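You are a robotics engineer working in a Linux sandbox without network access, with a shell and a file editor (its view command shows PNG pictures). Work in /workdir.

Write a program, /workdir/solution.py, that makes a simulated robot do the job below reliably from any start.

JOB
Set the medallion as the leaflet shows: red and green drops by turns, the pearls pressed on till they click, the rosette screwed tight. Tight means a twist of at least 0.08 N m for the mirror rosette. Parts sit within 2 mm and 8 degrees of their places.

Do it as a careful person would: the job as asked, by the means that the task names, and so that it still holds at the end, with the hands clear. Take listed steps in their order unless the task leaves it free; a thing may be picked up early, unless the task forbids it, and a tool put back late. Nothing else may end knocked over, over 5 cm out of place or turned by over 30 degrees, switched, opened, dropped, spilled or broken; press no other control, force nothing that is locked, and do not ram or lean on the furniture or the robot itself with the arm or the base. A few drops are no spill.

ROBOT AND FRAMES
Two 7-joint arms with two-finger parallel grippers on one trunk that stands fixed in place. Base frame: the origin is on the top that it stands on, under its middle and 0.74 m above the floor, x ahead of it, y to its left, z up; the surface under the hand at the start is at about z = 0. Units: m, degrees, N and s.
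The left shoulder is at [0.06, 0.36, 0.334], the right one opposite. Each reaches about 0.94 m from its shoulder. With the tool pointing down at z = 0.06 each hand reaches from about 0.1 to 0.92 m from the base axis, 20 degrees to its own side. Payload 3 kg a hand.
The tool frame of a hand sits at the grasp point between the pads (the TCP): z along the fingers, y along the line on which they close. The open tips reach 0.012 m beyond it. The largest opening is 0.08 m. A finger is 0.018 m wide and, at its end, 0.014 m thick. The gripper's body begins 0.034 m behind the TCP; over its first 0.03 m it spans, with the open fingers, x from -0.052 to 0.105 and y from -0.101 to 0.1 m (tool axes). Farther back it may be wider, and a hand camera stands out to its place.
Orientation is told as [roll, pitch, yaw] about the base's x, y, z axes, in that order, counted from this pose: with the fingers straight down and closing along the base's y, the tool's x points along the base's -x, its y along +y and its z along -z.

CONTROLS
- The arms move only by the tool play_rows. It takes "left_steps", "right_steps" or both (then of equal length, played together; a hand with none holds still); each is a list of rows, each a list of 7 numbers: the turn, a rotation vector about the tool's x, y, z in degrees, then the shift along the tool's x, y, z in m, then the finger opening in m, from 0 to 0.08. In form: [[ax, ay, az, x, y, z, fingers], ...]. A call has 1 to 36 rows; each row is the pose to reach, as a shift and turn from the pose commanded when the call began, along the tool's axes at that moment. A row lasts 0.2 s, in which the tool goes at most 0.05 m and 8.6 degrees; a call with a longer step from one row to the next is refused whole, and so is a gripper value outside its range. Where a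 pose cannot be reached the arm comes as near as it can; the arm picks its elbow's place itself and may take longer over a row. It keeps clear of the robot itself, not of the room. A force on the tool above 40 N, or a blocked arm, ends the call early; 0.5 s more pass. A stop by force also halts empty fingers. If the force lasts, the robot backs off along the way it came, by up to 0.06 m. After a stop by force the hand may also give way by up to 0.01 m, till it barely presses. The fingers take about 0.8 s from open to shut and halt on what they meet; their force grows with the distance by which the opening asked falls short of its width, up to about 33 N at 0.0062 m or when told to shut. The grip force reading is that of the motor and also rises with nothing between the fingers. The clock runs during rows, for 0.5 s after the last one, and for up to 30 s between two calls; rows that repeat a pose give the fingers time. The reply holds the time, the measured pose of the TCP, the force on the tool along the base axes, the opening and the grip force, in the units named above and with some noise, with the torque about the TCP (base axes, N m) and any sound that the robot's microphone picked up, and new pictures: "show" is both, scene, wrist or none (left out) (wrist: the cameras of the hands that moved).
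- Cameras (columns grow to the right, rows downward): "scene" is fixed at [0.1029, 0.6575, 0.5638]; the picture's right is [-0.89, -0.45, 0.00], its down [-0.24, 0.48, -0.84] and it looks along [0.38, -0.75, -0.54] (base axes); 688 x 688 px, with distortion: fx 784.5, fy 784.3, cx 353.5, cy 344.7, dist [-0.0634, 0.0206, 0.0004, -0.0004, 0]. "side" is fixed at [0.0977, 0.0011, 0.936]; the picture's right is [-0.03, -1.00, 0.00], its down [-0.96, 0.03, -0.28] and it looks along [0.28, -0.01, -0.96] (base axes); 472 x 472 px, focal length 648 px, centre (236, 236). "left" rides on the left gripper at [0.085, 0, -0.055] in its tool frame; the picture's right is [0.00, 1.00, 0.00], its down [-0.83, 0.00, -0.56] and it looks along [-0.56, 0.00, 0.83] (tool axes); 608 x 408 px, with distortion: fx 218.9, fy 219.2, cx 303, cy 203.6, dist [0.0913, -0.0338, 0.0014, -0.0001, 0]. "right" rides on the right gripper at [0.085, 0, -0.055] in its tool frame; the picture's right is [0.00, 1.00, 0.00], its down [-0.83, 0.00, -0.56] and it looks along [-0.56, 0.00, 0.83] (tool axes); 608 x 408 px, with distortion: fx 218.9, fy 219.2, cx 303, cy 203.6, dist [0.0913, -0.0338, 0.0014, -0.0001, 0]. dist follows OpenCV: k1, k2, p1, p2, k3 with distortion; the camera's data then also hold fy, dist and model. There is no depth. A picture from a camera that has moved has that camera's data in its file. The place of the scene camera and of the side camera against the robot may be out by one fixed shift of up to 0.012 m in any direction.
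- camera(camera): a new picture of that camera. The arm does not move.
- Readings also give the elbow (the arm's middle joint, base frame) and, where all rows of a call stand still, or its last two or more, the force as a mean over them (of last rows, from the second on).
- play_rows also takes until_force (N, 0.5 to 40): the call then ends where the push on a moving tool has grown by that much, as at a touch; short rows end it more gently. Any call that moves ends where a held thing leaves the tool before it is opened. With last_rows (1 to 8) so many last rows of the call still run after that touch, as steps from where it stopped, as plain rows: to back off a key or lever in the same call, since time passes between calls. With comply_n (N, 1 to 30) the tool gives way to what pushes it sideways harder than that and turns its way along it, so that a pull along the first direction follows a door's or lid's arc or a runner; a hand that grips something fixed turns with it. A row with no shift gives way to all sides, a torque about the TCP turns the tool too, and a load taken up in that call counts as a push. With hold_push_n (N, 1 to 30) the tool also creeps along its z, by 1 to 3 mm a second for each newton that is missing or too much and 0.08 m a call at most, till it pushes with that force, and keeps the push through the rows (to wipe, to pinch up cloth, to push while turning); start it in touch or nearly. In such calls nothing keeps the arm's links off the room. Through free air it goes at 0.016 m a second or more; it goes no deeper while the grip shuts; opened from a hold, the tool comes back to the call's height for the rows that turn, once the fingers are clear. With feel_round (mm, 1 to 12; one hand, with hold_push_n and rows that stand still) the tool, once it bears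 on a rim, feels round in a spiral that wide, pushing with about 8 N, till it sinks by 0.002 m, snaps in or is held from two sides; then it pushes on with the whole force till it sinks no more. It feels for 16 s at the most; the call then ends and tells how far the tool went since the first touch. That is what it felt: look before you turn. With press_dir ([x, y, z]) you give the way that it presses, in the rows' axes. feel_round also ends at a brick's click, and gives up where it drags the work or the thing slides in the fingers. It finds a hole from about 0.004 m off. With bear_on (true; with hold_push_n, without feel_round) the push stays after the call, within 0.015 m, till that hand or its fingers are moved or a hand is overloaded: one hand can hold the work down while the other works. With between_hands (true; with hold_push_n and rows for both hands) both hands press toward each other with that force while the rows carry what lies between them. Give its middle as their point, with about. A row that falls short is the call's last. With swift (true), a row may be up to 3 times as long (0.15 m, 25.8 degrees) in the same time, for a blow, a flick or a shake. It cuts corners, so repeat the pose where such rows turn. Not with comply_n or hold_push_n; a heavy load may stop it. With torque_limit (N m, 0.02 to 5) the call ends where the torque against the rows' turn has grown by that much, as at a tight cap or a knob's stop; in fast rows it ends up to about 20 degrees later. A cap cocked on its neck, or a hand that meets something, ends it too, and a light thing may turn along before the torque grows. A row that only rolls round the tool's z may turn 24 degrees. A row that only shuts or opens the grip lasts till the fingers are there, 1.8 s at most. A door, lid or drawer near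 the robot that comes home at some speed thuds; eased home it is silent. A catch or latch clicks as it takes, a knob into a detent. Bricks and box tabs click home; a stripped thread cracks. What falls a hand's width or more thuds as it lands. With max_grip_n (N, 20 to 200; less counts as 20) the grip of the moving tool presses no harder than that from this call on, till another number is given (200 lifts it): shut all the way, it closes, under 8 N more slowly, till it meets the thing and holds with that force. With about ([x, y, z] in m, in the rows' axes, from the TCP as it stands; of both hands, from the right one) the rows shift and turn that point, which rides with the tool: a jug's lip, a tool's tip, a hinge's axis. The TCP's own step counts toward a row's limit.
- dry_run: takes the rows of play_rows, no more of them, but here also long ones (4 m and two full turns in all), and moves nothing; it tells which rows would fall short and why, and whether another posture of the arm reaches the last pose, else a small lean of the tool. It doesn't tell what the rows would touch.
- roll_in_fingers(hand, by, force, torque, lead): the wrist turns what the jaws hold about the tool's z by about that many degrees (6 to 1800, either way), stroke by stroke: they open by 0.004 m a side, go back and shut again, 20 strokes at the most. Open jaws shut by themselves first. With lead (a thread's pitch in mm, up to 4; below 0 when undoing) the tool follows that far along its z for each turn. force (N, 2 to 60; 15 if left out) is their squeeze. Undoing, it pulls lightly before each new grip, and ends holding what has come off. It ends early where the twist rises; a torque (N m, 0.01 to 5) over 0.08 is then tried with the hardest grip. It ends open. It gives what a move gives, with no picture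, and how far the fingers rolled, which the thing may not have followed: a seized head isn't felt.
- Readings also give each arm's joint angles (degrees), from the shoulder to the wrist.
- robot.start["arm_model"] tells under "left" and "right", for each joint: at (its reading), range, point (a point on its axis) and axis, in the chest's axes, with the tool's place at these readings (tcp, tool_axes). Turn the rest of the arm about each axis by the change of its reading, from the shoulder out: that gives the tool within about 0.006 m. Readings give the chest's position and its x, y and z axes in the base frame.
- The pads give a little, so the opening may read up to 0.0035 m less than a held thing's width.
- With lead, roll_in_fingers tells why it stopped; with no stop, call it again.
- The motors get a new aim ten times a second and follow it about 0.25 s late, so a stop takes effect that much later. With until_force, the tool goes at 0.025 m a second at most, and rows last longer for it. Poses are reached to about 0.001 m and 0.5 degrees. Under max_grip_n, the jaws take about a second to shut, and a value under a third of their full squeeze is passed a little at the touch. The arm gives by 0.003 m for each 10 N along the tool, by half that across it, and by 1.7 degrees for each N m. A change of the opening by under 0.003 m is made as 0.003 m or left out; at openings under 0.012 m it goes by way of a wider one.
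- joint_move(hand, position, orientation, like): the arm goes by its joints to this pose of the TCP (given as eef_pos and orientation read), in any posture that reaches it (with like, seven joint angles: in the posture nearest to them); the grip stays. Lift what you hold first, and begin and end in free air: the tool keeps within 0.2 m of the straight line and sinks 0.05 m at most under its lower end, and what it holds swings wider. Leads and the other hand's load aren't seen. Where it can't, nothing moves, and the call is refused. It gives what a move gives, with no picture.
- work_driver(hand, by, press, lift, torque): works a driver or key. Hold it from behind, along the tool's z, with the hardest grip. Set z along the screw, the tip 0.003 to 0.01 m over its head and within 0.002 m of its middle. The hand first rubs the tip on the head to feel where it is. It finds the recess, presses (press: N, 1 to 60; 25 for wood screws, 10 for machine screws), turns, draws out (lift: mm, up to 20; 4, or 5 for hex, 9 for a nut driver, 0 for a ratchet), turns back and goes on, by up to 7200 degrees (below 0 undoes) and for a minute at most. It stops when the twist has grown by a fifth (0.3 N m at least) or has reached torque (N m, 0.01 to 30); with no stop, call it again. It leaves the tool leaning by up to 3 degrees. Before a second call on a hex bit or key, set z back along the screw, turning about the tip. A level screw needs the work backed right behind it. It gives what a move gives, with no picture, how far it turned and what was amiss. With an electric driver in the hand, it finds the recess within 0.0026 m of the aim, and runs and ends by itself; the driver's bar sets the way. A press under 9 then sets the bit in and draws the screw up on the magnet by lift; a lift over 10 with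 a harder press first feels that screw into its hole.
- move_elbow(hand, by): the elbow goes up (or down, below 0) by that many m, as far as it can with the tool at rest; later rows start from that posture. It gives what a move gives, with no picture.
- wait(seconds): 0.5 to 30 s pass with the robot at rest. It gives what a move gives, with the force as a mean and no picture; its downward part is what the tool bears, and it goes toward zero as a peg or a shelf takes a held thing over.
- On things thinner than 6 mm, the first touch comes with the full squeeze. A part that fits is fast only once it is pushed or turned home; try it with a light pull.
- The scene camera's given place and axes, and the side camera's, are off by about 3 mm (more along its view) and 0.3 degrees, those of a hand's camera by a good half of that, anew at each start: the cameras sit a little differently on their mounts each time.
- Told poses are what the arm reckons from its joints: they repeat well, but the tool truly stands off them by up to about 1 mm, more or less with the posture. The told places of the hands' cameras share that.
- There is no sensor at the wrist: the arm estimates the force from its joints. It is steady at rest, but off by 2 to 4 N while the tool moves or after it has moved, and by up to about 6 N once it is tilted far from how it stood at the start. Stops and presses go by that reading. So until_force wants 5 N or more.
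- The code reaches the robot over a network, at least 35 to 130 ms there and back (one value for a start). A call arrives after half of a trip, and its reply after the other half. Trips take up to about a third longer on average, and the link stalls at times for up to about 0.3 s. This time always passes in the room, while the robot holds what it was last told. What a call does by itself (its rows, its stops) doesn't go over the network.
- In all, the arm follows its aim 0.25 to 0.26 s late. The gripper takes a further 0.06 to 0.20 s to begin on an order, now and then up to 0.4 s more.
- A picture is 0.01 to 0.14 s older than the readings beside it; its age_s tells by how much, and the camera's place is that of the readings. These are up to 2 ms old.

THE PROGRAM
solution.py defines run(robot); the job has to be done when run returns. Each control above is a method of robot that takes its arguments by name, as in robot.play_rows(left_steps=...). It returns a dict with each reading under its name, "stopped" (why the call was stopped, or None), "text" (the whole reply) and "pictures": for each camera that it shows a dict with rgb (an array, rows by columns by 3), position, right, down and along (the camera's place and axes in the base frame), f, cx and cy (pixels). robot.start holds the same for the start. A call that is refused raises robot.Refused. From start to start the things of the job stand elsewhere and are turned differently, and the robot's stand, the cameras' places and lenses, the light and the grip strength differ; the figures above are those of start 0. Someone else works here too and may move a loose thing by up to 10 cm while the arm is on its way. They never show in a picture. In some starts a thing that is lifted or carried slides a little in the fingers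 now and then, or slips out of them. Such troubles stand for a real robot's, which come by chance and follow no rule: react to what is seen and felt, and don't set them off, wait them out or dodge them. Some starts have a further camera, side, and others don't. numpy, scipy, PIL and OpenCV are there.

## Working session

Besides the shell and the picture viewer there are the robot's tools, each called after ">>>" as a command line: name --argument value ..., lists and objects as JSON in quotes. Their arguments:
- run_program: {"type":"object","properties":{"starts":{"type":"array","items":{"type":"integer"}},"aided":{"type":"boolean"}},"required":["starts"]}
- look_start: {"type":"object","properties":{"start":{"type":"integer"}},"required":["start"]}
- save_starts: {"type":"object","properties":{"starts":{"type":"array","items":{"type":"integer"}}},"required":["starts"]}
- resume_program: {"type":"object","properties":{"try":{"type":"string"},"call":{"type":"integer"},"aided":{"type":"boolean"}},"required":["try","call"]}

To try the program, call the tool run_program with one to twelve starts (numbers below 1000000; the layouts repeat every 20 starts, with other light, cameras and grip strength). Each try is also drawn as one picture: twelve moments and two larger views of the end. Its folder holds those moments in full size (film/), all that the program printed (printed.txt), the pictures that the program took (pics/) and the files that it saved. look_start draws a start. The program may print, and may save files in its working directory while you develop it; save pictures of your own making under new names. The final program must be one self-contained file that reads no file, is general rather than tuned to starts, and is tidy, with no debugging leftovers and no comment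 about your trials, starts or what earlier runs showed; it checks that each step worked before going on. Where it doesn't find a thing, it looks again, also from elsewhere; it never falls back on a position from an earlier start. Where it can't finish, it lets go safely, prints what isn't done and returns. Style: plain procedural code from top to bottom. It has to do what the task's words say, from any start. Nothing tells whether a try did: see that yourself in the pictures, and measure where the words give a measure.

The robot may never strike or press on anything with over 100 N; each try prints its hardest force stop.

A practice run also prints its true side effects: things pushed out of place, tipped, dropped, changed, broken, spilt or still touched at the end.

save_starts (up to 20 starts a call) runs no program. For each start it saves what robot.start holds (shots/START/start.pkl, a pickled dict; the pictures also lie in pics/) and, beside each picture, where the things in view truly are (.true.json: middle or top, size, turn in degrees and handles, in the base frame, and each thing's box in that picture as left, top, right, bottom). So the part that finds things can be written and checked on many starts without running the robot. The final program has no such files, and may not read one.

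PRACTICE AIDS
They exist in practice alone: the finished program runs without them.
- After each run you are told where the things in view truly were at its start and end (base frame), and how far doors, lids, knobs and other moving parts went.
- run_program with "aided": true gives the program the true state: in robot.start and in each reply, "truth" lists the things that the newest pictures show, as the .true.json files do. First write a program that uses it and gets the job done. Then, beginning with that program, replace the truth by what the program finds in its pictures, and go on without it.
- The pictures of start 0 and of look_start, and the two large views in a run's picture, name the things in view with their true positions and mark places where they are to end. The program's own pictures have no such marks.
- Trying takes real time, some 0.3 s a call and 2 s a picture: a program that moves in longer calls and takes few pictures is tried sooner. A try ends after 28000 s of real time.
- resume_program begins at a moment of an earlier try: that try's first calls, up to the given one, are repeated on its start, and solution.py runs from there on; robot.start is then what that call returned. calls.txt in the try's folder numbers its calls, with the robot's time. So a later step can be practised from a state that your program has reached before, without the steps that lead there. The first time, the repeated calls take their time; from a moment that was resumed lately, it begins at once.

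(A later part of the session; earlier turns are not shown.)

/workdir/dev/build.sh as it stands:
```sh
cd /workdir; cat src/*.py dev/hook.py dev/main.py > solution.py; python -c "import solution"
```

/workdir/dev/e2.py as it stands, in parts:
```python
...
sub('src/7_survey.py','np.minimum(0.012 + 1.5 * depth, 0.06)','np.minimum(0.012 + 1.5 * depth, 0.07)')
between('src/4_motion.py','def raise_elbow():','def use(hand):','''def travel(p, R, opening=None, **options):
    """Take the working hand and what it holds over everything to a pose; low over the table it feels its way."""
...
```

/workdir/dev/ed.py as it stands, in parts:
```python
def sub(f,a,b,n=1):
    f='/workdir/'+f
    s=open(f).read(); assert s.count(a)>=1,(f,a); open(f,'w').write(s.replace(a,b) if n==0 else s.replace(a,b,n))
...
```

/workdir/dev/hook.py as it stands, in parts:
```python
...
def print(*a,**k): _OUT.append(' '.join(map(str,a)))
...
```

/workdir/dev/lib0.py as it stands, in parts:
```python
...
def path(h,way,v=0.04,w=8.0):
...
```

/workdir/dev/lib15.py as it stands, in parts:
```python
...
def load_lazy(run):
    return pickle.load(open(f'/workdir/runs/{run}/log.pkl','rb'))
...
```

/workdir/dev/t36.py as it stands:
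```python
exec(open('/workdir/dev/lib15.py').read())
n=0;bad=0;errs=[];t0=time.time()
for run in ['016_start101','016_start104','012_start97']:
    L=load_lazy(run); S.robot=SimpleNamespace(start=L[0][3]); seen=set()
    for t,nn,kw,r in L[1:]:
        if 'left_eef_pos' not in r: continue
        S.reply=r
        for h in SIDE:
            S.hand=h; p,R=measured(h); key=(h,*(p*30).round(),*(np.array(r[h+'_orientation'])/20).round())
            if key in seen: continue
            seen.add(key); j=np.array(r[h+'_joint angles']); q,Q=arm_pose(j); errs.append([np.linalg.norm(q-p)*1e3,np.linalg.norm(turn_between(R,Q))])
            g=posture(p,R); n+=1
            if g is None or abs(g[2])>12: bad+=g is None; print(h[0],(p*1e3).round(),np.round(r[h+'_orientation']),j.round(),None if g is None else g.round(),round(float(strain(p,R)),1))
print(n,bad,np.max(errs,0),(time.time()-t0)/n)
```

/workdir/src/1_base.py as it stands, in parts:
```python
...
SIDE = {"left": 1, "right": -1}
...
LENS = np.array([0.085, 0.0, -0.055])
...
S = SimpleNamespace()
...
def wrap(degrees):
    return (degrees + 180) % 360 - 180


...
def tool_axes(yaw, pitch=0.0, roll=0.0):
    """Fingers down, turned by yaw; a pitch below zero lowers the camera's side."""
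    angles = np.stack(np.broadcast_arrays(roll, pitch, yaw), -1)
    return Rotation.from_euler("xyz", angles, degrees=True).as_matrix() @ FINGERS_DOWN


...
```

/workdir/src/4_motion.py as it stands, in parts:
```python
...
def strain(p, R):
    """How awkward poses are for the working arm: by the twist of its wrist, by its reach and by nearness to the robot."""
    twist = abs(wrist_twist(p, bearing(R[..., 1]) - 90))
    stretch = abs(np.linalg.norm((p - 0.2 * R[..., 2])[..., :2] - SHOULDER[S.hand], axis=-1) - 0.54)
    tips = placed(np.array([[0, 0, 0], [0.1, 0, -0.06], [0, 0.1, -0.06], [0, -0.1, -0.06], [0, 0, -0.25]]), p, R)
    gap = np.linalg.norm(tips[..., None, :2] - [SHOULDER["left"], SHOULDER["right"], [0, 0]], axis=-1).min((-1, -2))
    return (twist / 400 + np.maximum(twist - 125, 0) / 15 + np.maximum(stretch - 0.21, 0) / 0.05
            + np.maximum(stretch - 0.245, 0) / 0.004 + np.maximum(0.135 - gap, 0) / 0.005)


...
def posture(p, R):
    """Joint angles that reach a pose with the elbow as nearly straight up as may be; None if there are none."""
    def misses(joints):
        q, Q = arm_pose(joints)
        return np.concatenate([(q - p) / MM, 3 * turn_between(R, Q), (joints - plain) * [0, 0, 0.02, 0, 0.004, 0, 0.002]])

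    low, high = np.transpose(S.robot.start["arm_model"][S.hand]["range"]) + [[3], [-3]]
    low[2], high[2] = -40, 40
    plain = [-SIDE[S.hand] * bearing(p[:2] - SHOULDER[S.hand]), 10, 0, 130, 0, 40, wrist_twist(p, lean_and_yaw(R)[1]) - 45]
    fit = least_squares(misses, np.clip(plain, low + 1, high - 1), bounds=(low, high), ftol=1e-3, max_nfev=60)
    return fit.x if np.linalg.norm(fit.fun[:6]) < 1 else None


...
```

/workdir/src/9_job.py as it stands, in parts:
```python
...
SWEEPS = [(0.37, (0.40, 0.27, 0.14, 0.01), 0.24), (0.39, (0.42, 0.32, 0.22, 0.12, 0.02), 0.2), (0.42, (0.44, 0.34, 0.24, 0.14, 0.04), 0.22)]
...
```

```bash
cd /workdir && cat src/2_shapes.py src/3_room.py; cat dev/lib15.py dev/env.py
```

```text
# ---------------------------------------------------------------- the things of the job (sizes in mm)

def circle(radius, count=24):
    return radius * heading(np.arange(count) * 360 / count)[:, :2]


def drop_outline(grow=0.0):
    """A drop from above, anticlockwise, with its round end toward +x."""
    arc = (8.45 + grow) * heading(np.linspace(-105, 105, 11))[:, :2] + [5.5, 0]
    return np.vstack([arc, [[-14 - grow, 1.6 + 0.7 * grow], [-14 - grow, -1.6 - 0.7 * grow]]])


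def stack(*layers):
    return np.vstack([np.column_stack([outline, np.full(len(outline), z)]) for outline, z in layers]) * MM


def along_line(a, b, step):
    count = int(np.linalg.norm(b - a) / step) + 1
    return a + (b - a) * ((np.arange(count) + 0.5) / count)[:, None]


def hidden_by(planes, points, directions):
    """Whether the rays from the points pass through the convex piece that the planes bound."""
    slope = directions @ planes[:, :3].T
    depth = points @ planes[:, :3].T + planes[:, 3] + 0.1 * MM
    reach = -depth / np.where(abs(slope) < 1e-9, 1e-9, slope)
    enter = np.where(slope < 0, reach, 0).max(-1)
    return np.where(slope >= 0, reach, 1).min(-1) > np.maximum(enter, 0)


def make_shape(pieces, holds):
    """A part made of convex pieces, each a colour and its corners, with the lines (middle, direction) to grip it on."""
    rng = np.random.default_rng(0)
    shape = SimpleNamespace(colours=[colour for colour, _ in pieces], planes=[])
    skin, ridges = [], []
    for index, (_, corners) in enumerate(pieces):
        hull = ConvexHull(corners)
        triangles, normals = corners[hull.simplices], hull.equations[:, :3]
        shape.planes.append(np.unique(hull.equations.round(6), axis=0))
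        areas = np.linalg.norm(np.cross(*(triangles[:, 1:] - triangles[:, :1]).swapaxes(0, 1)), axis=1) / 2
        faces = rng.choice(len(areas), int(areas.sum() / (0.25 * MM) ** 2), p=areas / areas.sum())
        points = np.einsum("ij,ijk->ik", rng.dirichlet([1, 1, 1], len(faces)), triangles[faces])
        skin.append(np.column_stack([points, normals[faces], np.full(len(faces), index)]))
        for face, corner in np.ndindex(len(areas), 3):
            other = hull.neighbors[face, corner]
            if other > face and normals[face] @ normals[other] < 0.9995:
                a, b = np.delete(triangles[face], corner, 0)
                ridges += [[*point, *unit(b - a), *normals[face], *normals[other]] for point in along_line(a, b, 0.8 * MM)]
    skin = np.vstack(skin)
    outside = skin[:, :3] + 0.3 * MM * skin[:, 3:6]
    skin = skin[np.all([(outside @ planes[:, :3].T + planes[:, 3]).max(1) > 0 for planes in shape.planes], 0)]
    shape.skin, shape.ridges = skin[:, :3], np.array(ridges)
    shape.hull = np.vstack([corners for _, corners in pieces])
    shape.bottom = -shape.hull[:, 2].min()

    gap, picks = np.full(len(skin), np.inf), [0]
    while len(picks) < 400:
        gap = np.minimum(gap, np.linalg.norm(shape.skin - shape.skin[picks[-1]], axis=1))
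        picks.append(gap.argmax())
    shape.spots, shape.normals, shape.piece = skin[picks, :3], skin[picks, 3:6], skin[picks, 6].astype(int)
    shape.spot_area = len(skin) * 0.25 ** 2 / len(picks)
    shape.in_sight = np.array([~np.any([hidden_by(planes, shape.spots, way) for planes in shape.planes], 0)
                               for way in DIRECTIONS])
    shape.hold_middles = np.array([middle for middle, _ in holds]) * MM
    shape.hold_lines = unit([direction for _, direction in holds])
    return shape


def drop_shape(colour):
    cup = stack((drop_outline(-0.9), -6.5), (drop_outline(), -5.5), (drop_outline(), 0.5))
    holds = [((5.5, 0, 1), (0, 1, 0)), ((0, 0, -0.5), (1, 0, 0)), ((2, 0, 0), UP)]
    return make_shape([("gold", cup), (colour, GEM)], holds)


def pearl_shape():
    ball = stack(*[(circle(np.sqrt(62 - z * z), 18), z) for z in (-5.7, -4, -2, 0, 2, 4, 5.7, 7, 7.8)])
    return make_shape([("white", ball)], [((0, 0, 0), way) for way in DIRECTIONS if abs(way[2]) < 0.7] + [((0, 0, 1), UP)])


def rosette_shape():
    pieces = [("brass", stack((circle(9), -12), (circle(9), 0))), ("brass", stack((circle(18.3), 0), (circle(18.3), 10))),
              ("mirror", stack((circle(15.8), 10), (circle(15), 11.7)))]
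    return make_shape(pieces, [((0, 0, 5.5), heading(a)) for a in range(0, 180, 5)] + [((0, 0, 0), UP)])


def frame_relief():
    """The frame's upper side; the origin is on the middle of the gold plate and +x points at a pin."""
    spots = lattice(*[np.arange(-73, 73, 0.6)] * 2)
    spots = spots[np.hypot(*spots.T) < 73]
    radius = np.hypot(*spots.T)
    heights = np.interp(radius, [62, 66, 73], [0, -3, -9])
    near_pin = heading(wrap(6 * bearing(spots)) / 6)[:, :2] * radius[:, None]
    near_seat = heading(wrap(6 * (bearing(spots) - 30)) / 6)[:, :2] * radius[:, None] - [SEAT_RADIUS / MM, 0]
    outer, inner = [ConvexHull(drop_outline(grow)).equations for grow in (2.1, 0.6)]
    inside = [(near_seat @ sides[:, :2].T + sides[:, 2]).max(1) < 0 for sides in (outer, inner)]
    heights[inside[0] & ~inside[1]] = 4
    heights[(np.hypot(near_pin[:, 0] - PIN_RADIUS / MM, near_pin[:, 1]) < 1.2) | (radius < 2.2)] = 8
    return np.column_stack([spots, heights]) * MM


def spread_directions(count):
    z = 1 - (2 * np.arange(count) + 1) / count
    return heading(137.508 * np.arange(count)) * np.sqrt(1 - z * z)[:, None] + UP * z[:, None]


BOARD_TOP, PLATE_TOP = 0.010, 0.034
BOARD_CORNERS = stack(([(120, 240), (-120, 240), (-120, -240), (120, -240)], 10))
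BOARD_PINS = stack(([(67, -131), (0, -136), (-70, -201), (-85, -56), (-5, 129), (-6, 194), (-71, 194)], 17.5))
SEAT_RADIUS, PIN_RADIUS, PEARL_RADIUS = 0.029, 0.053, 0.00775
PEARL_FLAT = 0.835  # how far the flat round its hole lies from a pearl's middle, in radii
GEM = stack((drop_outline(-0.4), 0.5), (drop_outline(-0.4), 3.0), (drop_outline(-0.4) * 0.55 + [1.0, 0], 6.5))
DIRECTIONS = spread_directions(200)
SHAPES = {"red": drop_shape("red"), "green": drop_shape("green"), "pearl": pearl_shape(), "rosette": rosette_shape()}
FRAME_RELIEF = frame_relief()


# ---------------------------------------------------------------- the room as a map of heights

MAP_CORNER = np.array([0.0, -0.6])
MAP_SHAPE = (800, 1200)


def hand_skin():
    """Points on the shut hand, in the tool frame, and how far each moves as the fingers open."""
    finger = np.vstack([box_skin((-9, 0, -6), (9, 14.3, 12), 3), box_skin((-10, 0, -16), (10, 20, -11), 5),
                        box_skin((-11, 0, -34), (11, 26, -20), 7)])
    body = np.vstack([box_skin((-21, -103, -45), (21, 103, -34), 8), box_skin((-32, -104, -100), (32, 104, -42), 16),
                      box_skin((-53, -17, -88), (-28, 17, -44), 12), box_skin((30, -17, -90), (106, 17, -42), 12),
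                      box_skin((-55, -55, -280), (55, 55, -110), 55)])
    sides = np.repeat([0.5, -0.5, 0], [len(finger), len(finger), len(body)])
    return np.vstack([finger, finger * [1, -1, 1], body]) * MM, sides[:, None] * [0, 1, 0]


HAND_SKIN, HAND_SPREAD = hand_skin()


def hand_points(opening):
    return HAND_SKIN + np.asarray(opening)[..., None, None] * HAND_SPREAD


def map_cells(points):
    cells = np.rint((points[..., :2] - MAP_CORNER) / MM).astype(int)
    return np.clip(cells[..., 0], 0, MAP_SHAPE[0] - 1), np.clip(cells[..., 1], 0, MAP_SHAPE[1] - 1)


def raise_outline(heights, outline, top):
    cells = np.rint((outline[:, 1::-1] - MAP_CORNER[::-1]) / MM * 16).astype(np.int32)
    layer = cv2.fillPoly(np.zeros(MAP_SHAPE, np.float32), [cells], float(top), shift=4)
    np.maximum(heights, layer, out=heights)


def raise_points(heights, points):
    np.maximum.at(heights, map_cells(points), points[:, 2])


def seat_pose(seat):
    """The pose of a part that sits home in this seat."""
    R = S.frame.R @ turn(UP * seat.angle)
    return S.frame.p + R[:, 0] * seat.radius + UP * (SHAPES[seat.kind].bottom + 2 * MM * (seat.kind == "pearl")), R


def ground_map():
    """Heights of all but the parts."""
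    heights = S.fixtures.copy()
    if S.frame is not None:
        raise_points(heights, placed(FRAME_RELIEF, S.frame.p, S.frame.R))
    return heights


def room_map(without=None):
    """Heights of all but what is held."""
    heights = ground_map()
    for seat in S.seats:
        if seat.filled:
            raise_points(heights, placed(SHAPES[seat.kind].skin, *seat_pose(seat)))
    for part in S.parts:
        if part is not without and part is not S.held:
            raise_points(heights, placed(SHAPES[part.kind].skin, part.p, part.R))
    return heights


def widened(heights, margin):
    """The map with every thing grown sideways by margin."""
    size = 2 * int(round(margin / MM)) + 1
    return cv2.dilate(heights, cv2.getStructuringElement(cv2.MORPH_ELLIPSE, (size, size)))


def headroom(heights, points):
    """How far each set of points could sink before it meets the map."""
    return (points[..., 2] - heights[map_cells(points)]).min(-1)


def placed(points, p, R):
    """Points of a body at one pose, or at each of many."""
    return points @ np.swapaxes(R, -1, -2) + np.asarray(p)[..., None, :]
exec(open('/workdir/dev/env.py').read())
import re
def episodes(run):
    """(start time, kind, place) of each advance, with the seen place"""
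    E=[]
    for l in open(f'/workdir/runs/{run}/out.txt'):
        if l.startswith('=='): a=l.split(); E.append(dict(t=float(a[1]),kind=a[3],p=None,lines=[]))
        elif E:
            E[-1]['lines'].append(l.rstrip())
            m=re.match(r'\s+seen (\w+) \[(.*?)\]',l)
            if m: E[-1]['p']=np.array(list(map(float,m[2].split())))*MM; E[-1]['kind']=m[1]
    for a,b in zip(E,E[1:]+[dict(t=1e9)]): a['end']=b['t']
    return E
def load_lazy(run):
    return pickle.load(open(f'/workdir/runs/{run}/log.pkl','rb'))
def view_of(r):
    c=list(r['pictures'])[0]; p=r['pictures'][c]
    if p['rgb'].ndim<3: p['rgb']=cv2.imdecode(p['rgb'],1)
    return mk(c,r)
def calib(L):
    fresh(); V=[view_of(r) for t,n,kw,r in L[1:40] if r.get('pictures')][:16]
    sweep=V[0:4]+V[8:12]
    S.frame=find_frame(V[0:4]) or find_frame(sweep)
    fit_frame(V[4:8],True); fit_frame(V[12:16],True)
    for v in V: place_camera(v)
    map_fixtures(sweep)
    return sweep
def ep_views(L,e):
    return [view_of(r) for t,n,kw,r in L[1:] if r.get('pictures') and e['t']<r['t']<=e['end']]
import sys,glob,time
sys.path.insert(0,'/workdir/dev')
import sheet2 as sh
import os
for _f in sorted(glob.glob('/workdir/src/*.py')): exec(compile(open(_f).read(),_f,'exec'))
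np.set_printoptions(precision=2,suppress=True,linewidth=170)
def mk(c,r):
    S.reply=r; return make_view(c)
def fresh():
    S.mount={h:np.zeros(6) for h in SIDE}; S.held=None; S.frame=None; S.seats=leaflet_seats(); S.parts=[]; S.fixtures=np.zeros(MAP_SHAPE,np.float32)
def crop(view,c,half,res,pts=(),gam=0.75):
    d=unit(c-view.place); a=unit(np.cross(d,UP+[1e-3,0,0])); b=np.cross(d,a); t=np.arange(-half,half+res/2,res)
    X=c+t[None,:,None]*a+t[:,None,None]*b
    im=cv2.remap(view.lens['rgb'],pixels(view,X),None,cv2.INTER_CUBIC); im=np.ascontiguousarray(((im/255.)**gam*255).astype(np.uint8))
    for P,col in pts:
        if len(P)==0: continue
        w=P-view.place; w=view.place+w*(np.linalg.norm(c-view.place)/(w@d))[:,None]-c
        for u,v in zip((w@a+half)/res,(w@b+half)/res): cv2.circle(im,(int(u*16),int(v*16)),10,col,-1,cv2.LINE_AA,4)
    return im
import pickle
S.rng=np.random.default_rng(0)
def setup(run):
    fresh(); S.mount=pickle.load(open('/workdir/dev/cal.pkl','rb'))[run]
    fr=[np.array(t['centre']) for t in sh.things(run) if 'frame' in t['name']][0]*[1,1,0]+UP*PLATE_TOP
    S.frame=SimpleNamespace(p=fr,R=np.eye(3)); S.fixtures[235:476,int((fr[1]+0.36)/MM):int((fr[1]+0.84)/MM)]=0.01
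    S.level=S.fixtures.copy(); D={}
    for i,tag,c,p,r in sh.pics(run):
        if tag.startswith('part '): D.setdefault(tag,[]).append((c,r))
    for tag,L in D.items():
        _,k,c,y,t=tag.split(); yield k,np.array(eval(c)),float(y),float(t),[mk(*a) for a in L]
def over(v,q,half=0.025,res=0.00025): return crop(v,q.p,half,res,[(part_outline(v,q.kind,q.p,q.R)[0][::2],(255,0,255))])
R8=['008_start20','008_start21','008_start29','008_start34','008_start37']
def setup8(run):
    fresh(); P=sh.pics(run); V=[mk(c,r) for i,tag,c,p,r in P if tag=='survey']
    S.frame=find_frame(V)
    for h in SIDE: fit_frame([mk(c,r) for i,tag,c,p,r in P if tag=='calib' and c==h],True)
    for v in V: place_camera(v)
    return V
```

```bash
cd /workdir && cat > dev/t37.py <<'EOF'
exec(open('/workdir/dev/lib15.py').read())
L=load_lazy('016_start101'); st=L[0][3]
np.set_printoptions(precision=4)
for h in SIDE:
    m=st['arm_model'][h]
    for k in m: print(h,k,np.array(m[k]))
print(st['chest position'],st['chest axes'])
EOF
python dev/t37.py
```

```text
left at [ 23.43 -36.06   5.55 151.95   3.65  64.02  26.36]
left range [[-164.  164.]
 [ -99.   99.]
 [-164.  164.]
 [   6.  174.]
 [-164.  164.]
 [ -33.  179.]
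 [-209.  119.]]
left point [[ 0.06    0.36    0.    ]
 [ 0.06    0.36    0.    ]
 [-0.1107  0.434   0.2555]
 [-0.0529  0.4002  0.3038]
 [ 0.2865  0.2265  0.2096]
 [ 0.2865  0.2265  0.2096]
 [ 0.3653  0.1874  0.1026]]
left axis [[ 0.      0.     -1.    ]
 [ 0.3976  0.9176  0.    ]
 [ 0.54   -0.234  -0.8085]
 [ 0.4674  0.8822  0.0569]
 [-0.8057  0.3987  0.4381]
 [ 0.4434  0.8963 -0.0003]
 [ 0.0002  0.0002  1.    ]]
left slides [False False False False False False False]
left tcp [0.3653 0.1874 0.0026]
left tool_axes [[-1.     -0.0007  0.0002]
 [-0.0007  1.     -0.0002]
 [-0.0002 -0.0002 -1.    ]]
right at [ 15.13  -4.16   5.5  125.53   0.46  58.58  20.33]
right range [[-164.  164.]
 [ -99.   99.]
 [-164.  164.]
 [   6.  174.]
 [-164.  164.]
 [ -33.  179.]
 [-209.  119.]]
right point [[ 0.06   -0.36    0.    ]
 [ 0.06   -0.36    0.    ]
 [ 0.0379 -0.366   0.3152]
 [ 0.1148 -0.337   0.3212]
 [ 0.4622 -0.2072  0.1916]
 [ 0.4622 -0.2072  0.1916]
 [ 0.5448 -0.1766  0.0847]]
right axis [[ 0.      0.      1.    ]
 [-0.2611  0.9653  0.    ]
 [-0.0701 -0.019   0.9974]
 [-0.3522  0.9359 -0.007 ]
 [ 0.8003  0.2972 -0.5208]
 [-0.3482  0.9374  0.    ]
 [ 0.0006  0.0002 -1.    ]]
right slides [False False False False False False False]
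right tcp [ 0.5448 -0.1766 -0.0153]
right tool_axes [[-1.     -0.0008 -0.0006]
 [-0.0008  1.      0.0002]
 [ 0.0006  0.0002 -1.    ]]
[0.0001, 0.0001, 0.3339] [[1.0, 0.0004, 0.0], [-0.0004, 1.0, 0.0], [0.0, 0.0, 1.0]]
```

```bash
cd /workdir && cat > /tmp/e.py <<'EOF'
import sys; sys.path.insert(0,'/workdir/dev')
from ed import *
sub('src/4_motion.py','''    fit = least_squares(misses, np.clip(plain, low + 1, high - 1), bounds=(low, high), ftol=1e-3, max_nfev=60)
    return fit.x if np.linalg.norm(fit.fun[:6]) < 1 else None
''','''    for roll in (0, 110, -110):
        guess = plain + np.array([0, 0, 0, 0, roll, 0, -roll])
        guess[6] = wrap(guess[6] + 45) - 45
        fit = least_squares(misses, np.clip(guess, low + 1, high - 1), bounds=(low, high), ftol=1e-3, max_nfev=60)
        if np.linalg.norm(fit.fun[:6]) < 1:
            return fit.x
    return None
''')
EOF
cat dev/ed.py; python /tmp/e.py && python dev/t36.py
```

```text
def sub(f,a,b,n=1):
    f='/workdir/'+f
    s=open(f).read(); assert s.count(a)>=1,(f,a); open(f,'w').write(s.replace(a,b) if n==0 else s.replace(a,b,n))
def between(f,a,b,new):
    f='/workdir/'+f
    s=open(f).read(); i=s.index(a); j=s.index(b,i) if b else len(s); open(f,'w').write(s[:i]+new+s[j:])
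l [286. -86.  38.] [  0. -25. -30.] [106.  36. -43. 143. -37. -13.  80.] [ 99.  37. -19. 127. 107.  -9. -53.] 0.2
l [280. -82.  42.] [  0. -25. -30.] [109.  36. -46. 144. -36. -13.  79.] [102.  37. -21. 127. 111.  -9. -57.] 0.2
r [ 323. -244.   70.] [ 0.  0. 45.] [-57. -20. 101. 168.  70.  21. -69.] None 2.7
l [304. 206.  70.] [ -0.   0. -60.] [-61.   4.  85. 174. -28.   7.  -9.] None 2.3
l [304. 205.  85.] [ -0.   0. -60.] [-86.  11. 104. 172. -46.  15.   2.] None 2.3
l [254. 136.  70.] [   0.   -0. -165.] [ -34.    2.   78.  173.  -16.    7. -106.] [ 32.  19.  22. 143. 161. -21.  85.] 0.8
l [239. 194.  70.] [   0.    0. -165.] [ 160.   44.  -83.  174.   90.   43. -176.] [ 26.  13.  23. 153. 161. -16.  82.] 14.6
l [267. 170. 119.] [   0.   -0. -150.] [-92.  26. 118. 174. -52.  30. -74.] None 4.7
l [307. 211.  71.] [  -0.    0. -165.] [ -70.    3.   92.  174.  -30.    7. -114.] [ 15.  17.  21. 145. 161. -20.  68.] 2.9
r [ 328. -294.   70.] [-0. -0. 30.] [116.   6. -88. 174.  47.   8. -48.] None 6.2
r [ 296. -298.   69.] [ 0. -0. 74.] [ 131.   44.  -83.  174.   90.   44. -114.] None 14.3
r [ 276. -213.  116.] [ -0.   0. 140.] [ -22.  -62.   85.  174.   82.   63. -155.] None 10.2
r [ 276. -213.  117.] [  0.  -0. 140.] [ -22.  -62.   85.  174.   82.   63. -155.] None 9.9
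r [ 297. -206.   69.] [  0.  -0. 150.] [ -37.  -59.  100.  167.   92.   58. -172.] [ 17.  17.  22. 146. 161. -19.  85.] 4.1
r [ 328. -293.   70.] [  0.  -0. 150.] [ -55.  -54.   99.  168.   91.   53. -191.] [ -3.  17.  22. 147. 161. -19.  66.] 6.0
r [ 328. -289.   71.] [ 0. 12. 90.] [ 57.  -2. -46. 171. -48.  18. -33.] None 2.0
r [ 313. -275.   70.] [-0.  0. 30.] [124.  10. -87. 174.  59.  12. -52.] None 8.3
r [ 292. -284.   69.] [ 0. -0. 66.] [ 134.   44.  -83.  174.   90.   44. -103.] None 14.5
r [ 261. -199.   70.] [  0.   0. 165.] [ 152.   44.  -83.  172.   89.   44. -181.] [ 21.  14.  23. 150. 161. -17.  77.] 11.0
r [ 313. -275.   70.] [ -0.   0. 165.] [ 130.   45.  -82.  170.   88.   45. -201.] [  2.  16.  22. 149. 161. -18.  56.] 8.5
r [ 312. -274.   69.] [-0.  0. 90.] [ 130.   46.  -81.  170.   89.   45. -126.] None 8.7
r [ 313. -274.   53.] [-0.  0. 90.] [ 125.   46.  -75.  168.   93.   44. -129.] None 8.3
631 13 [1.29 0.24] 0.0198195724970943
```

```bash
cd /workdir && cat > /tmp/e.py <<'EOF'
import sys; sys.path.insert(0,'/workdir/dev')
from ed import *
sub('src/4_motion.py','''    low[2], high[2] = -40, 40
''','''    low[[2, 4]], high[[2, 4]] = (-40, -135), (40, 135)
''')
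EOF
python /tmp/e.py && python dev/t36.py | cut -c1-150 | tail -24; cat > dev/t38.py <<'EOF'
exec(open('/workdir/dev/lib15.py').read())
L=load_lazy('016_start101'); S.robot=SimpleNamespace(start=L[0][3]); S.reply=L[0][3]
np.set_printoptions(precision=0,suppress=True)
for h in SIDE:
    S.hand=h; s=SIDE[h]
    print(h,'park',posture(np.array([0.39, s * 0.5, 0.24]), tool_axes(-s * 60)))
    for x,ys,height in SWEEPS:
        R=tool_axes(-s*90,14)
        for y in ys: print(' sweep',x,y,posture(np.array([x,s*y,height])-R@LENS,R))
    for fy in (-0.06,0,0.06):
      for yaw in (10,85,160,235):
        R=tool_axes(-s*yaw); p=np.array([0.355,fy,0.08])-R[:,0]*0.03
        print(' cal',fy,yaw,posture(p,R),round(float(strain(p,R)),1))
S.hand='right'
for z in (0.02,0.05,0.07,0.1,0.13,0.16,0.2):
    print(z,[(r,posture(np.array([0.06+r,-0.36,z]),tool_axes(45)) is not None, round(float(strain(np.array([0.06+r,-0.36,z]),tool_axes(45))),1)) for r in (0.28,0.29,0.3,0.31,0.32,0.33)])
EOF
python dev/t38.py; grep -n "unwind\|go_high" src/*.py; grep -n "wrist_twist\|strain(" src/*.py | cut -c1-170
```

```text
l [304. 206.  70.] [ -0.   0. -60.] [-61.   4.  85. 174. -28.   7.  -9.] None 2.3
l [304. 205.  85.] [ -0.   0. -60.] [-86.  11. 104. 172. -46.  15.   2.] None 2.3
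l [254. 136.  70.] [   0.   -0. -165.] [ -34.    2.   78.  173.  -16.    7. -106.] None 0.8
l [239. 194.  70.] [   0.    0. -165.] [ 160.   44.  -83.  174.   90.   43. -176.] None 14.6
l [267. 170. 119.] [   0.   -0. -150.] [-92.  26. 118. 174. -52.  30. -74.] None 4.7
l [307. 211.  71.] [  -0.    0. -165.] [ -70.    3.   92.  174.  -30.    7. -114.] None 2.9
r [ 328. -294.   70.] [-0. -0. 30.] [116.   6. -88. 174.  47.   8. -48.] None 6.2
r [ 296. -298.   69.] [ 0. -0. 74.] [ 131.   44.  -83.  174.   90.   44. -114.] None 14.3
r [ 276. -213.  116.] [ -0.   0. 140.] [ -22.  -62.   85.  174.   82.   63. -155.] None 10.2
r [ 276. -213.  117.] [  0.  -0. 140.] [ -22.  -62.   85.  174.   82.   63. -155.] None 9.9
r [ 297. -206.   69.] [  0.  -0. 150.] [ -37.  -59.  100.  167.   92.   58. -172.] None 4.1
r [ 328. -293.   70.] [  0.  -0. 150.] [ -55.  -54.   99.  168.   91.   53. -191.] None 6.0
r [ 328. -289.   71.] [ 0. 12. 90.] [ 57.  -2. -46. 171. -48.  18. -33.] None 2.0
r [282.  40.  47.] [ -0. -30.  75.] [  89.   24.  -22.  138.  137.   16. -139.] [  97.   25.  -29.  139.  135.   18. -134.] 0.1
r [282.  40.  35.] [ -0. -30.  75.] [  89.   26.  -22.  138.  139.   16. -140.] [ 101.   29.  -33.  139.  135.   20. -132.] 0.1
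r [279.  31.  53.] [ -0. -30.  75.] [  89.   22.  -22.  140.  137.   15. -140.] [  98.   23.  -30.  141.  135.   17. -135.] 0.1
r [ 313. -275.   70.] [-0.  0. 30.] [124.  10. -87. 174.  59.  12. -52.] None 8.3
r [ 292. -284.   69.] [ 0. -0. 66.] [ 134.   44.  -83.  174.   90.   44. -103.] None 14.5
r [ 261. -199.   70.] [  0.   0. 165.] [ 152.   44.  -83.  172.   89.   44. -181.] None 11.0
r [ 313. -275.   70.] [ -0.   0. 165.] [ 130.   45.  -82.  170.   88.   45. -201.] None 8.5
r [ 312. -274.   69.] [-0.  0. 90.] [ 130.   46.  -81.  170.   89.   45. -126.] None 8.7
r [ 313. -274.   53.] [-0.  0. 90.] [ 125.   46.  -75.  168.   93.   44. -129.] None 8.3
r [ 506. -129.   28.] [ -0.  45. 180.] [  18.   28.   11.  136. -136.   35.  -22.] None 0.3
631 21 [1.29 0.24] 0.01882024952424498
left park [-23. -26.  -0. 160.   0.  46. -83.]
 sweep 0.37 0.4 [  9. -21.   1. 169. -23.  37. -61.]
 sweep 0.37 0.27 [ 31. -13.   0. 160. -18.  42. -45.]
 sweep 0.37 0.14 [ 46.   0.  -0. 144. -13.  46. -34.]
 sweep 0.37 0.01 [ 56.  15.  -0. 124. -10.  54. -28.]
 sweep 0.39 0.42 [  3.  -9.   0. 166. -31.  27. -58.]
 sweep 0.39 0.32 [ 21.  -6.   0. 161. -25.  32. -47.]
 sweep 0.39 0.22 [ 35.   1.  -0. 152. -19.  37. -38.]
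 sweep 0.39 0.12 [ 46.  10.  -0. 139. -15.  42. -33.]
 sweep 0.39 0.02 [ 53.  20.  -0. 124. -11.  49. -29.]
 sweep 0.42 0.44 [  0.  -9.   0. 162. -28.  31. -65.]
 sweep 0.42 0.34 [ 17.  -6.   0. 158. -24.  35. -53.]
 sweep 0.42 0.24 [ 31.  -0.   0. 150. -19.  40. -44.]
 sweep 0.42 0.14 [ 42.   8.  -0. 138. -15.  45. -37.]
 sweep 0.42 0.04 [ 50.  18.  -0. 123. -12.  51. -32.]
 cal -0.06 10 [ 53.  23.   0. 130.   0.  27.  43.] 0.2
 cal -0.06 85 [ 57.  24.   0. 129.   0.  27. -28.] 0.0
 cal -0.06 160 [  58.   20.    0.  136.    0.   24. -102.] 0.1
 cal -0.06 235 [  55.   17.    0.  140.    0.   22. -180.] 1.0
 cal 0 10 [ 48.  18.  -0. 139.   0.  23.  38.] 0.2
 cal 0 85 [ 53.  18.   0. 139.   0.  23. -32.] 0.0
 cal 0 160 [  54.   14.   -0.  145.    0.   20. -106.] 0.2
 cal 0 235 [  50.   12.   -0.  149.    0.   18. -185.] 1.3
 cal 0.06 10 [ 43.  13.  -0. 147.   0.  19.  33.] 0.2
 cal 0.06 85 [ 48.  13.  -0. 148.   0.  19. -37.] 0.0
 cal 0.06 160 [  49.    9.   -0.  154.   -0.   16. -111.] 0.2
 cal 0.06 235 [  45.    8.   -0.  157.   -0.   15. -190.] 1.7
right park [-23. -26.   0. 160.  -0.  46. -83.]
 sweep 0.37 0.4 [  9. -21.   1. 169. -23.  37. -61.]
 sweep 0.37 0.27 [ 31. -13.   0. 160. -18.  42. -45.]
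 sweep 0.37 0.14 [ 46.   0.  -0. 144. -13.  46. -34.]
 sweep 0.37 0.01 [ 56.  15.  -0. 124. -10.  54. -28.]
 sweep 0.39 0.42 [  3.  -9.   0. 166. -31.  27. -58.]
 sweep 0.39 0.32 [ 21.  -6.   0. 161. -25.  32. -47.]
 sweep 0.39 0.22 [ 35.   1.  -0. 152. -19.  37. -38.]
 sweep 0.39 0.12 [ 46.  10.  -0. 139. -15.  42. -33.]
 sweep 0.39 0.02 [ 53.  20.  -0. 124. -11.  49. -29.]
 sweep 0.42 0.44 [  0.  -9.   0. 162. -28.  31. -65.]
 sweep 0.42 0.34 [ 17.  -6.   0. 158. -24.  35. -53.]
 sweep 0.42 0.24 [ 31.  -0.   0. 150. -19.  40. -44.]
 sweep 0.42 0.14 [ 42.   8.  -0. 138. -15.  45. -37.]
 sweep 0.42 0.04 [ 50.  18.  -0. 123. -12.  51. -32.]
 cal -0.06 10 [ 43.  13.   0. 147.  -0.  19.  33.] 0.2
 cal -0.06 85 [ 48.  13.  -0. 148.  -0.  19. -37.] 0.0
 cal -0.06 160 [  49.    9.    0.  154.    0.   16. -111.] 0.2
 cal -0.06 235 [  45.    8.    0.  157.    0.   15. -190.] 1.7
 cal 0 10 [ 48.  18.  -0. 139.  -0.  23.  38.] 0.2
 cal 0 85 [ 53.  18.  -0. 139.  -0.  23. -32.] 0.0
 cal 0 160 [  54.   14.   -0.  145.   -0.   20. -106.] 0.2
 cal 0 235 [  50.   12.    0.  149.    0.   18. -185.] 1.3
 cal 0.06 10 [ 53.  23.  -0. 130.  -0.  27.  43.] 0.2
 cal 0.06 85 [ 57.  24.  -0. 129.  -0.  27. -28.] 0.0
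 cal 0.06 160 [  58.   20.   -0.  136.   -0.   24. -102.] 0.1
 cal 0.06 235 [  55.   17.   -0.  140.   -0.   22. -180.] 1.0
0.02 [(0.28, True, 4.8), (0.29, True, 2.1), (0.3, True, 0.6), (0.31, True, 0.4), (0.32, True, 0.2), (0.33, True, 0.0)]
0.05 [(0.28, True, 4.8), (0.29, True, 2.1), (0.3, True, 0.6), (0.31, True, 0.4), (0.32, True, 0.2), (0.33, True, 0.0)]
0.07 [(0.28, False, 4.8), (0.29, False, 2.1), (0.3, False, 0.6), (0.31, True, 0.4), (0.32, True, 0.2), (0.33, True, 0.0)]
0.1 [(0.28, False, 4.8), (0.29, False, 2.1), (0.3, False, 0.6), (0.31, False, 0.4), (0.32, True, 0.2), (0.33, True, 0.0)]
0.13 [(0.28, False, 4.8), (0.29, False, 2.1), (0.3, False, 0.6), (0.31, False, 0.4), (0.32, True, 0.2), (0.33, True, 0.0)]
0.16 [(0.28, False, 4.8), (0.29, False, 2.1), (0.3, False, 0.6), (0.31, True, 0.4), (0.32, True, 0.2), (0.33, True, 0.0)]
0.2 [(0.28, False, 4.8), (0.29, False, 2.1), (0.3, True, 0.6), (0.31, True, 0.4), (0.32, True, 0.2), (0.33, True, 0.0)]
src/4_motion.py:63:def wrist_twist(p, yaw):
src/4_motion.py:68:def strain(p, R):
src/4_motion.py:70:    twist = abs(wrist_twist(p, bearing(R[..., 1]) - 90))
src/4_motion.py:96:    plain = [-SIDE[S.hand] * bearing(p[:2] - SHOULDER[S.hand]), 10, 0, 130, 0, 40, wrist_twist(p, lean_and_yaw(R)[1]) - 45]
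src/4_motion.py:135:        spin = sweep + SIDE[S.hand] * (wrist_twist(q, yaw1) - wrist_twist(p, yaw0))
src/8_grasp.py:70:    cost = strain(p, R) + abs(x) / 4 + (z - depths[0]) / 3 + (5 - gap) / 8
src/8_grasp.py:73:    cost += strain(ends, end_axes) * drop
src/8_grasp.py:130:        total = cost + strain(p, R) + (x / 0.005) ** 2 + max(z - 0.007, 0) / 0.004 + (fall / 3 + missed * 2) / MM
src/8_grasp.py:154:    cost = worth.max() - worth[n] + strain(p, R)
src/9_job.py:88:    cost = np.sum(lift / 0.02 + strain(p, R) + 2 * (headroom(heights, rays) < 0), 1) + (abs(pitches) + abs(rolls)) / 5
src/9_job.py:90:    cost += abs(wrist_twist(target, yaws) - wrist_twist(here, lean_and_yaw(axes)[1])) / 300
src/9_job.py:242:    seat, seat.yaw = min(seats, key=lambda choice: strain(seat_pose(choice[0])[0], tool_axes(choice[1])))
```

```bash
cd /workdir && cat > /tmp/e.py <<'EOF'
import sys; sys.path.insert(0,'/workdir/dev')
from ed import *
sub('src/4_motion.py','(-40, -135), (40, 135)','(-40, -142), (40, 142)')
sub('src/4_motion.py','axis=-1) - 0.54)','axis=-1) - 0.55)')
sub('src/4_motion.py','stretch - 0.245','stretch - 0.235')
EOF
python /tmp/e.py && python dev/t36.py | cut -c1-150 | grep -v None; bash dev/build.sh
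```

```text
l [286. -86.  38.] [  0. -25. -30.] [106.  36. -43. 143. -37. -13.  80.] [ 99.  37. -19. 127. 107.  -9. -53.] 0.2
l [280. -82.  42.] [  0. -25. -30.] [109.  36. -46. 144. -36. -13.  79.] [102.  37. -21. 128. 111.  -9. -56.] 0.2
r [282.  40.  35.] [ -0. -30.  75.] [  89.   26.  -22.  138.  139.   16. -140.] [  80.   25.  -14.  136.  142.   14. -147.] 0.1
631 20 [1.29 0.24] 0.018765204682025215
```

>>> run_program --starts '[122,123]'

```text
start 122: the program ran to its end; ended at 1096 s after 676 calls; force stops 0; side effects: none; picture: runs/017_start122/film.png
truly, at the start (base frame, m): red drop stone middle [0.483, 0.073, 0.012], turned 10.0 degrees; green drop stone middle [0.459, -0.323, 0.007], turned -127.0 degrees; red drop stone middle [0.288, -0.176, 0.017], turned 170.0 degrees; green drop stone middle [0.489, -0.041, 0.007], turned 100.0 degrees; red drop stone middle [0.412, -0.201, 0.017], turned -132.0 degrees; green drop stone middle [0.375, -0.157, 0.017], turned 150.0 degrees; half drilled pearl middle [0.36, 0.168, 0.017], turned 161.0 degrees; half drilled pearl middle [0.398, 0.067, 0.017], turned -65.0 degrees; half drilled pearl middle [0.293, 0.126, 0.017], turned -172.0 degrees; half drilled pearl middle [0.423, -0.141, 0.017], turned -81.0 degrees; half drilled pearl middle [0.324, -0.308, 0.007], turned 113.0 degrees; half drilled pearl middle [0.256, -0.107, 0.017], turned 14.0 degrees; mirror rosette middle [0.474, -0.126, 0.022], turned 90.0 degrees; reel holder middle [0.53, 0.34, 0.023], turned -90.0 degrees; medallion frame middle [0.37, -0.04, 0.026], turned -90.0 degrees; medallion leaflet middle [0.621, -0.155, 0.133], turned -91.0 degrees
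truly, at the end (base frame, m): red drop stone middle [0.394, -0.024, 0.041], turned 28.0 degrees; green drop stone middle [0.343, -0.05, 0.041], turned -153.0 degrees; red drop stone middle [0.368, -0.066, 0.041], turned -93.0 degrees; green drop stone middle [0.393, -0.052, 0.041], turned -33.0 degrees; red drop stone middle [0.344, -0.022, 0.041], turned 147.0 degrees; green drop stone middle [0.37, -0.008, 0.041], turned 88.0 degrees; half drilled pearl middle [0.316, -0.034, 0.043], turned 96.0 degrees; half drilled pearl middle [0.341, -0.081, 0.043], turned -101.0 degrees; half drilled pearl middle [0.397, 0.008, 0.043], turned 135.0 degrees; half drilled pearl middle [0.345, 0.01, 0.043], turned -40.0 degrees; half drilled pearl middle [0.393, -0.084, 0.043], turned 176.0 degrees; half drilled pearl middle [0.422, -0.039, 0.043], turned -43.0 degrees; mirror rosette middle [0.369, -0.037, 0.046], turned 35.0 degrees; pink kurti middle [0.375, -0.573, 0.032], its own corners (two of the hem, then the upper outer ends) [[0.37, -0.494, 0.001], [0.378, -0.566, 0.001], [0.276, -0.622, 0.001], [0.451, -0.518, 0.001]], the middle of its top edge [0.352, -0.657, 0.005], 20% lying open; teal end bead middle [0.335, 0.511, 0.01], turned 90.0 degrees; pearl thread middle [0.408, 0.413, 0.005]
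END 1096.3 []

start 123: the program ran to its end; ended at 1581 s after 936 calls; force stops 0; side effects: none; picture: runs/017_start123/film.png
truly, at the start (base frame, m): red drop stone middle [0.412, 0.119, 0.017], turned 155.0 degrees; green drop stone middle [0.304, 0.067, 0.017], turned 3.0 degrees; red drop stone middle [0.286, 0.116, 0.017], turned -167.0 degrees; green drop stone middle [0.488, 0.032, 0.007], turned 39.0 degrees; red drop stone middle [0.487, -0.183, 0.012], turned 162.0 degrees; green drop stone middle [0.482, -0.103, 0.012], turned -49.0 degrees; half drilled pearl middle [0.35, 0.155, 0.017], turned 90.0 degrees; half drilled pearl middle [0.352, 0.09, 0.017], turned 90.0 degrees; half drilled pearl middle [0.193, 0.197, 0.007], turned -114.0 degrees; half drilled pearl middle [0.339, -0.165, 0.017], turned 110.0 degrees; half drilled pearl middle [0.247, -0.29, 0.007], turned -42.0 degrees; half drilled pearl middle [0.219, -0.12, 0.007], turned -51.0 degrees; mirror rosette middle [0.402, -0.202, 0.022], turned 148.0 degrees; reel holder middle [0.53, 0.34, 0.023], turned -90.0 degrees; pearl thread middle [0.408, 0.413, 0.005]; medallion leaflet middle [0.625, -0.031, 0.133], turned -91.0 degrees
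truly, at the end (base frame, m): red drop stone middle [0.396, -0.025, 0.041], turned 30.0 degrees; green drop stone middle [0.371, -0.01, 0.041], turned 90.0 degrees; red drop stone middle [0.371, -0.069, 0.041], turned -90.0 degrees; green drop stone middle [0.345, -0.054, 0.041], turned -151.0 degrees; red drop stone middle [0.346, -0.025, 0.041], turned 148.0 degrees; green drop stone middle [0.396, -0.054, 0.041], turned -30.0 degrees; half drilled pearl middle [0.397, 0.006, 0.043], turned 50.0 degrees; half drilled pearl middle [0.344, -0.085, 0.043], turned 49.0 degrees; half drilled pearl middle [0.397, -0.086, 0.043], turned -169.0 degrees; half drilled pearl middle [0.344, 0.006, 0.043], turned 109.0 degrees; half drilled pearl middle [0.247, -0.29, 0.007], turned -42.0 degrees; half drilled pearl middle [0.318, -0.04, 0.043], turned -53.0 degrees; mirror rosette middle [0.402, -0.202, 0.022], turned 148.0 degrees; pink kurti middle [0.375, -0.573, 0.032], its own corners (two of the hem, then the upper outer ends) [[0.37, -0.494, 0.001], [0.378, -0.566, 0.001], [0.276, -0.622, 0.001], [0.451, -0.518, 0.001]], the middle of its top edge [0.352, -0.657, 0.005], 20% lying open; teal end bead middle [0.335, 0.511, 0.01], turned 90.0 degrees; pearl thread middle [0.408, 0.413, 0.005]
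END 1580.9 ['pearl', 'rosette']
```

```bash
cd /workdir; grep -c "NO POSTURE" runs/017_start12*/out.txt; grep -h "NO POSTURE\|OTHER POS\|JOINTS REF\|NOT CLEAR" runs/017_start12*/out.txt | cut -c1-170 | head -30; grep -n "^==\|^survey" runs/017_start123/out.txt | cut -c1-260
```

```text
runs/017_start122/out.txt:0
runs/017_start123/out.txt:0
    NOT CLEAR 0.1 0.008987688561982982 0.11277668435129626
    NOT CLEAR 0.1 0.013277779682182744 0.11527255100275464
    NOT CLEAR 0.1 -0.003873388950847434 0.11200000000000616
    NOT CLEAR 0.1 0.018948488092479038 0.11310462690359445
    NOT CLEAR 0.1 -0.022992267037333286 0.1136089815441404
    NOT CLEAR 0.1 0.000987124550790086 0.1120000000000408
    NOT CLEAR 0.1 0.004337927205339681 0.11779141800387985
    JOINTS REFUSED it found no way there; nothing moved [0.1 0.2 0.1] [ 85.5  25.6  -0.  118.7  -0.   35.6 -34.5] [22.9, -11.2, -4.4, 168.2, 1.4, 52.8, 2.5]
    JOINTS REFUSED it found no way there; nothing moved [0.1 0.2 0.2] [ 85.5  20.1  -0.  118.5  -0.   41.4 -34.5] [22.3, -21.6, -4.0, 167.2, 0.7, 64.3, 3.4]
    JOINTS REFUSED it found no way there; nothing moved [0.1 0.2 0.2] [ 85.5  15.3  -0.  117.2  -0.   47.6 -34.5] [21.8, -29.9, -3.6, 164.4, 0.4, 75.3, 3.9]
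    JOINTS REFUSED it found no way there; nothing moved [0.2 0.3 0.1] [ 77.   36.1  -0.  100.4  -0.   43.5 -43. ] [68.3, 24.3, 14.3, 127.6, -6.5, 29.8, -22.8]
    JOINTS REFUSED it found no way there; nothing moved [0.2 0.3 0.2] [ 77.   31.3  -0.  100.1  -0.   48.6 -43. ] [68.3, 24.3, 14.3, 127.6, -6.5, 29.8, -22.8]
    JOINTS REFUSED it found no way there; nothing moved [0.2 0.3 0.2] [ 77.   27.2  -0.   98.7  -0.   54.1 -43. ] [68.3, 24.3, 14.3, 127.6, -6.5, 29.8, -22.8]
    JOINTS REFUSED it found no way there; nothing moved [0.3 0.3 0.1] [ 71.8  33.7  -0.  104.7  -0.   41.6  71.8] [61.7, 24.1, 14.6, 122.7, -10.7, 34.2, -36.2]
    JOINTS REFUSED it found no way there; nothing moved [0.3 0.3 0.2] [ 71.8  28.7  -0.  104.4  -0.   46.8  71.8] [60.1, 18.3, 16.6, 122.4, -8.1, 40.1, -38.0]
    NOT CLEAR 0.1 -0.0734585261527021 0.11277049458630882
    NOT CLEAR 0.15 -0.023402038255224855 0.162414969585379
    NOT CLEAR 0.1 -0.09609679352553283 0.12628136497676884
    NOT CLEAR 0.15 -0.04658649112120289 0.16379896184894063
    NOT CLEAR 0.2 0.0038122083539389173 0.2131595613467277
    NOT CLEAR 0.1 -0.09929596519677153 0.16550908390544453
    NOT CLEAR 0.15 -0.050711975378949226 0.16550908390544453
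    NOT CLEAR 0.2 -0.00046905514290901396 0.21453188586702557
1:survey [ 0.4 -0.   0. ] [('red', [413.0, 119.0, 16.0], 0, 1.0), ('red', [286.0, 116.0, 16.0], 0, 1.0), ('red', [487.0, -184.0, 9.0], 30, 1.0), ('green', [304.0, 67.0, 16.0], 0, 1.0), ('green', [489.0, 32.0, 6.0], 0, 1.0), ('green', [482.0, -103.0, 10.0], 58,
2:== 59.1 left red [412.7 119.4  16. ]
12:== 118.7 left red [286.2 115.9  16. ]
23:== 164.1 right red [ 487.4 -183.5    9.3]
30:== 203.5 right red [275.9  24.2  16.3]
44:== 251.4 right green [304.5  67.1  16. ]
55:== 294.7 right green [488.9  32.3   6.2]
63:== 336.9 right green [282.   42.   16.9]
75:== 386.8 right green [ 482.5 -103.4   10.5]
83:== 430.3 right green [282.5  42.2  19.1]
100:== 480.8 right pearl [ 338.5 -165.5   16. ]
115:== 528.9 right pearl [352.   89.5  16. ]
130:== 577.0 right pearl [ 242.5 -287.     6. ]
135:== 615.3 left pearl [350.5 155.5  16. ]
150:== 668.5 right pearl [ 246.6 -289.9    5.8]
155:== 696.2 right pearl [193.  197.5   6. ]
188:== 789.1 right pearl [281.7  42.   16.3]
195:== 838.6 right pearl [282.   42.5  17.4]
210:== 906.2 right pearl [ 246.7 -289.8    5.8]
215:== 944.6 left pearl [ 218.5 -120.5    6. ]
229:== 1011.7 left pearl [484. 295.   6.]
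233:== 1029.1 right pearl [ 246.6 -289.9    5.6]
238:== 1056.6 right pearl [ 246.6 -289.9    5.9]
243:== 1086.9 right pearl [ 246.6 -289.9    6. ]
248:== 1117.7 right pearl [ 246.6 -289.8    6.2]
253:== 1148.0 right pearl [ 246.5 -289.8    5.5]
258:== 1178.2 right pearl [ 246.7 -289.8    5.8]
263:survey [ 0.4 -0.   0. ] [('rosette', [403.0, -202.0, 22.0], 0, 1.0), ('pearl', [247.0, -290.0, 6.0], 0, 0.25), ('pearl', [498.0, 297.0, 6.0], 0, 0.1), ('pearl', [478.0, 300.0, 6.0], 0, 0.05)]
264:== 1236.7 left pearl [497.5 296.5   6. ]
269:== 1260.0 left pearl [478.  299.5   6. ]
271:survey [ 0.4 -0.   0. ] [('rosette', [402.0, -203.0, 23.0], 0, 1.0), ('pearl', [241.0, -288.0, 6.0], 0, 0.24), ('pearl', [412.0, -198.0, 16.0], 0, 0.09), ('pearl', [480.0, 297.0, 6.0], 0, 0.05), ('pearl', [496.0, 297.0, 6.0], 0, 0.04)]
272:== 1289.9 right pearl [ 412.  -198.5   16. ]
274:survey [ 0.4 -0.   0. ] [('rosette', [403.0, -203.0, 23.0], 0, 1.0), ('pearl', [243.0, -287.0, 6.0], 0, 0.4), ('pearl', [480.0, 297.0, 6.0], 0, 0.07), ('pearl', [502.0, 295.0, 6.0], 0, 0.06)]
275:== 1333.9 left pearl [502. 295.   6.]
280:survey [ 0.4 -0.   0. ] [('rosette', [402.0, -202.0, 23.0], 0, 1.0), ('pearl', [238.0, -288.0, 6.0], 0, 0.2), ('pearl', [490.0, 301.0, 6.0], 0, 0.07)]
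281:survey [ 0.4 -0.   0. ] [('rosette', [402.0, -203.0, 23.0], 0, 1.0), ('pearl', [243.0, -287.0, 6.0], 0, 0.24), ('pearl', [412.0, -198.0, 16.0], 0, 0.15), ('pearl', [397.0, -210.0, 16.0], 0, 0.06)]
282:== 1424.5 right pearl [ 412.  -198.5   16. ]
284:== 1435.6 right pearl [ 397.  -210.5   16. ]
286:survey [ 0.4 -0.   0. ] [('rosette', [403.0, -203.0, 23.0], 0, 1.0), ('pearl', [243.0, -287.0, 6.0], 0, 0.41), ('pearl', [483.0, 298.0, 6.0], 0, 0.07), ('pearl', [498.0, 295.0, 6.0], 0, 0.05)]
287:survey [ 0.4 -0.   0. ] [('rosette', [402.0, -202.0, 23.0], 0, 1.0), ('pearl', [247.0, -290.0, 6.0], 0, 0.26), ('pearl', [499.0, 297.0, 6.0], 0, 0.07), ('pearl', [478.0, 298.0, 6.0], 0, 0.05)]
288:survey [ 0.4 -0.   0. ] [('rosette', [402.0, -203.0, 22.0], 0, 1.0), ('pearl', [243.0, -287.0, 6.0], 0, 0.23), ('pearl', [411.0, -198.0, 16.0], 0, 0.16), ('pearl', [496.0, 297.0, 6.0], 0, 0.05)]
289:survey [ 0.4 -0.   0. ] [('rosette', [403.0, -202.0, 23.0], 0, 1.0), ('pearl', [243.0, -287.0, 6.0], 0, 0.45), ('pearl', [489.0, 294.0, 6.0], 0, 0.05)]
```

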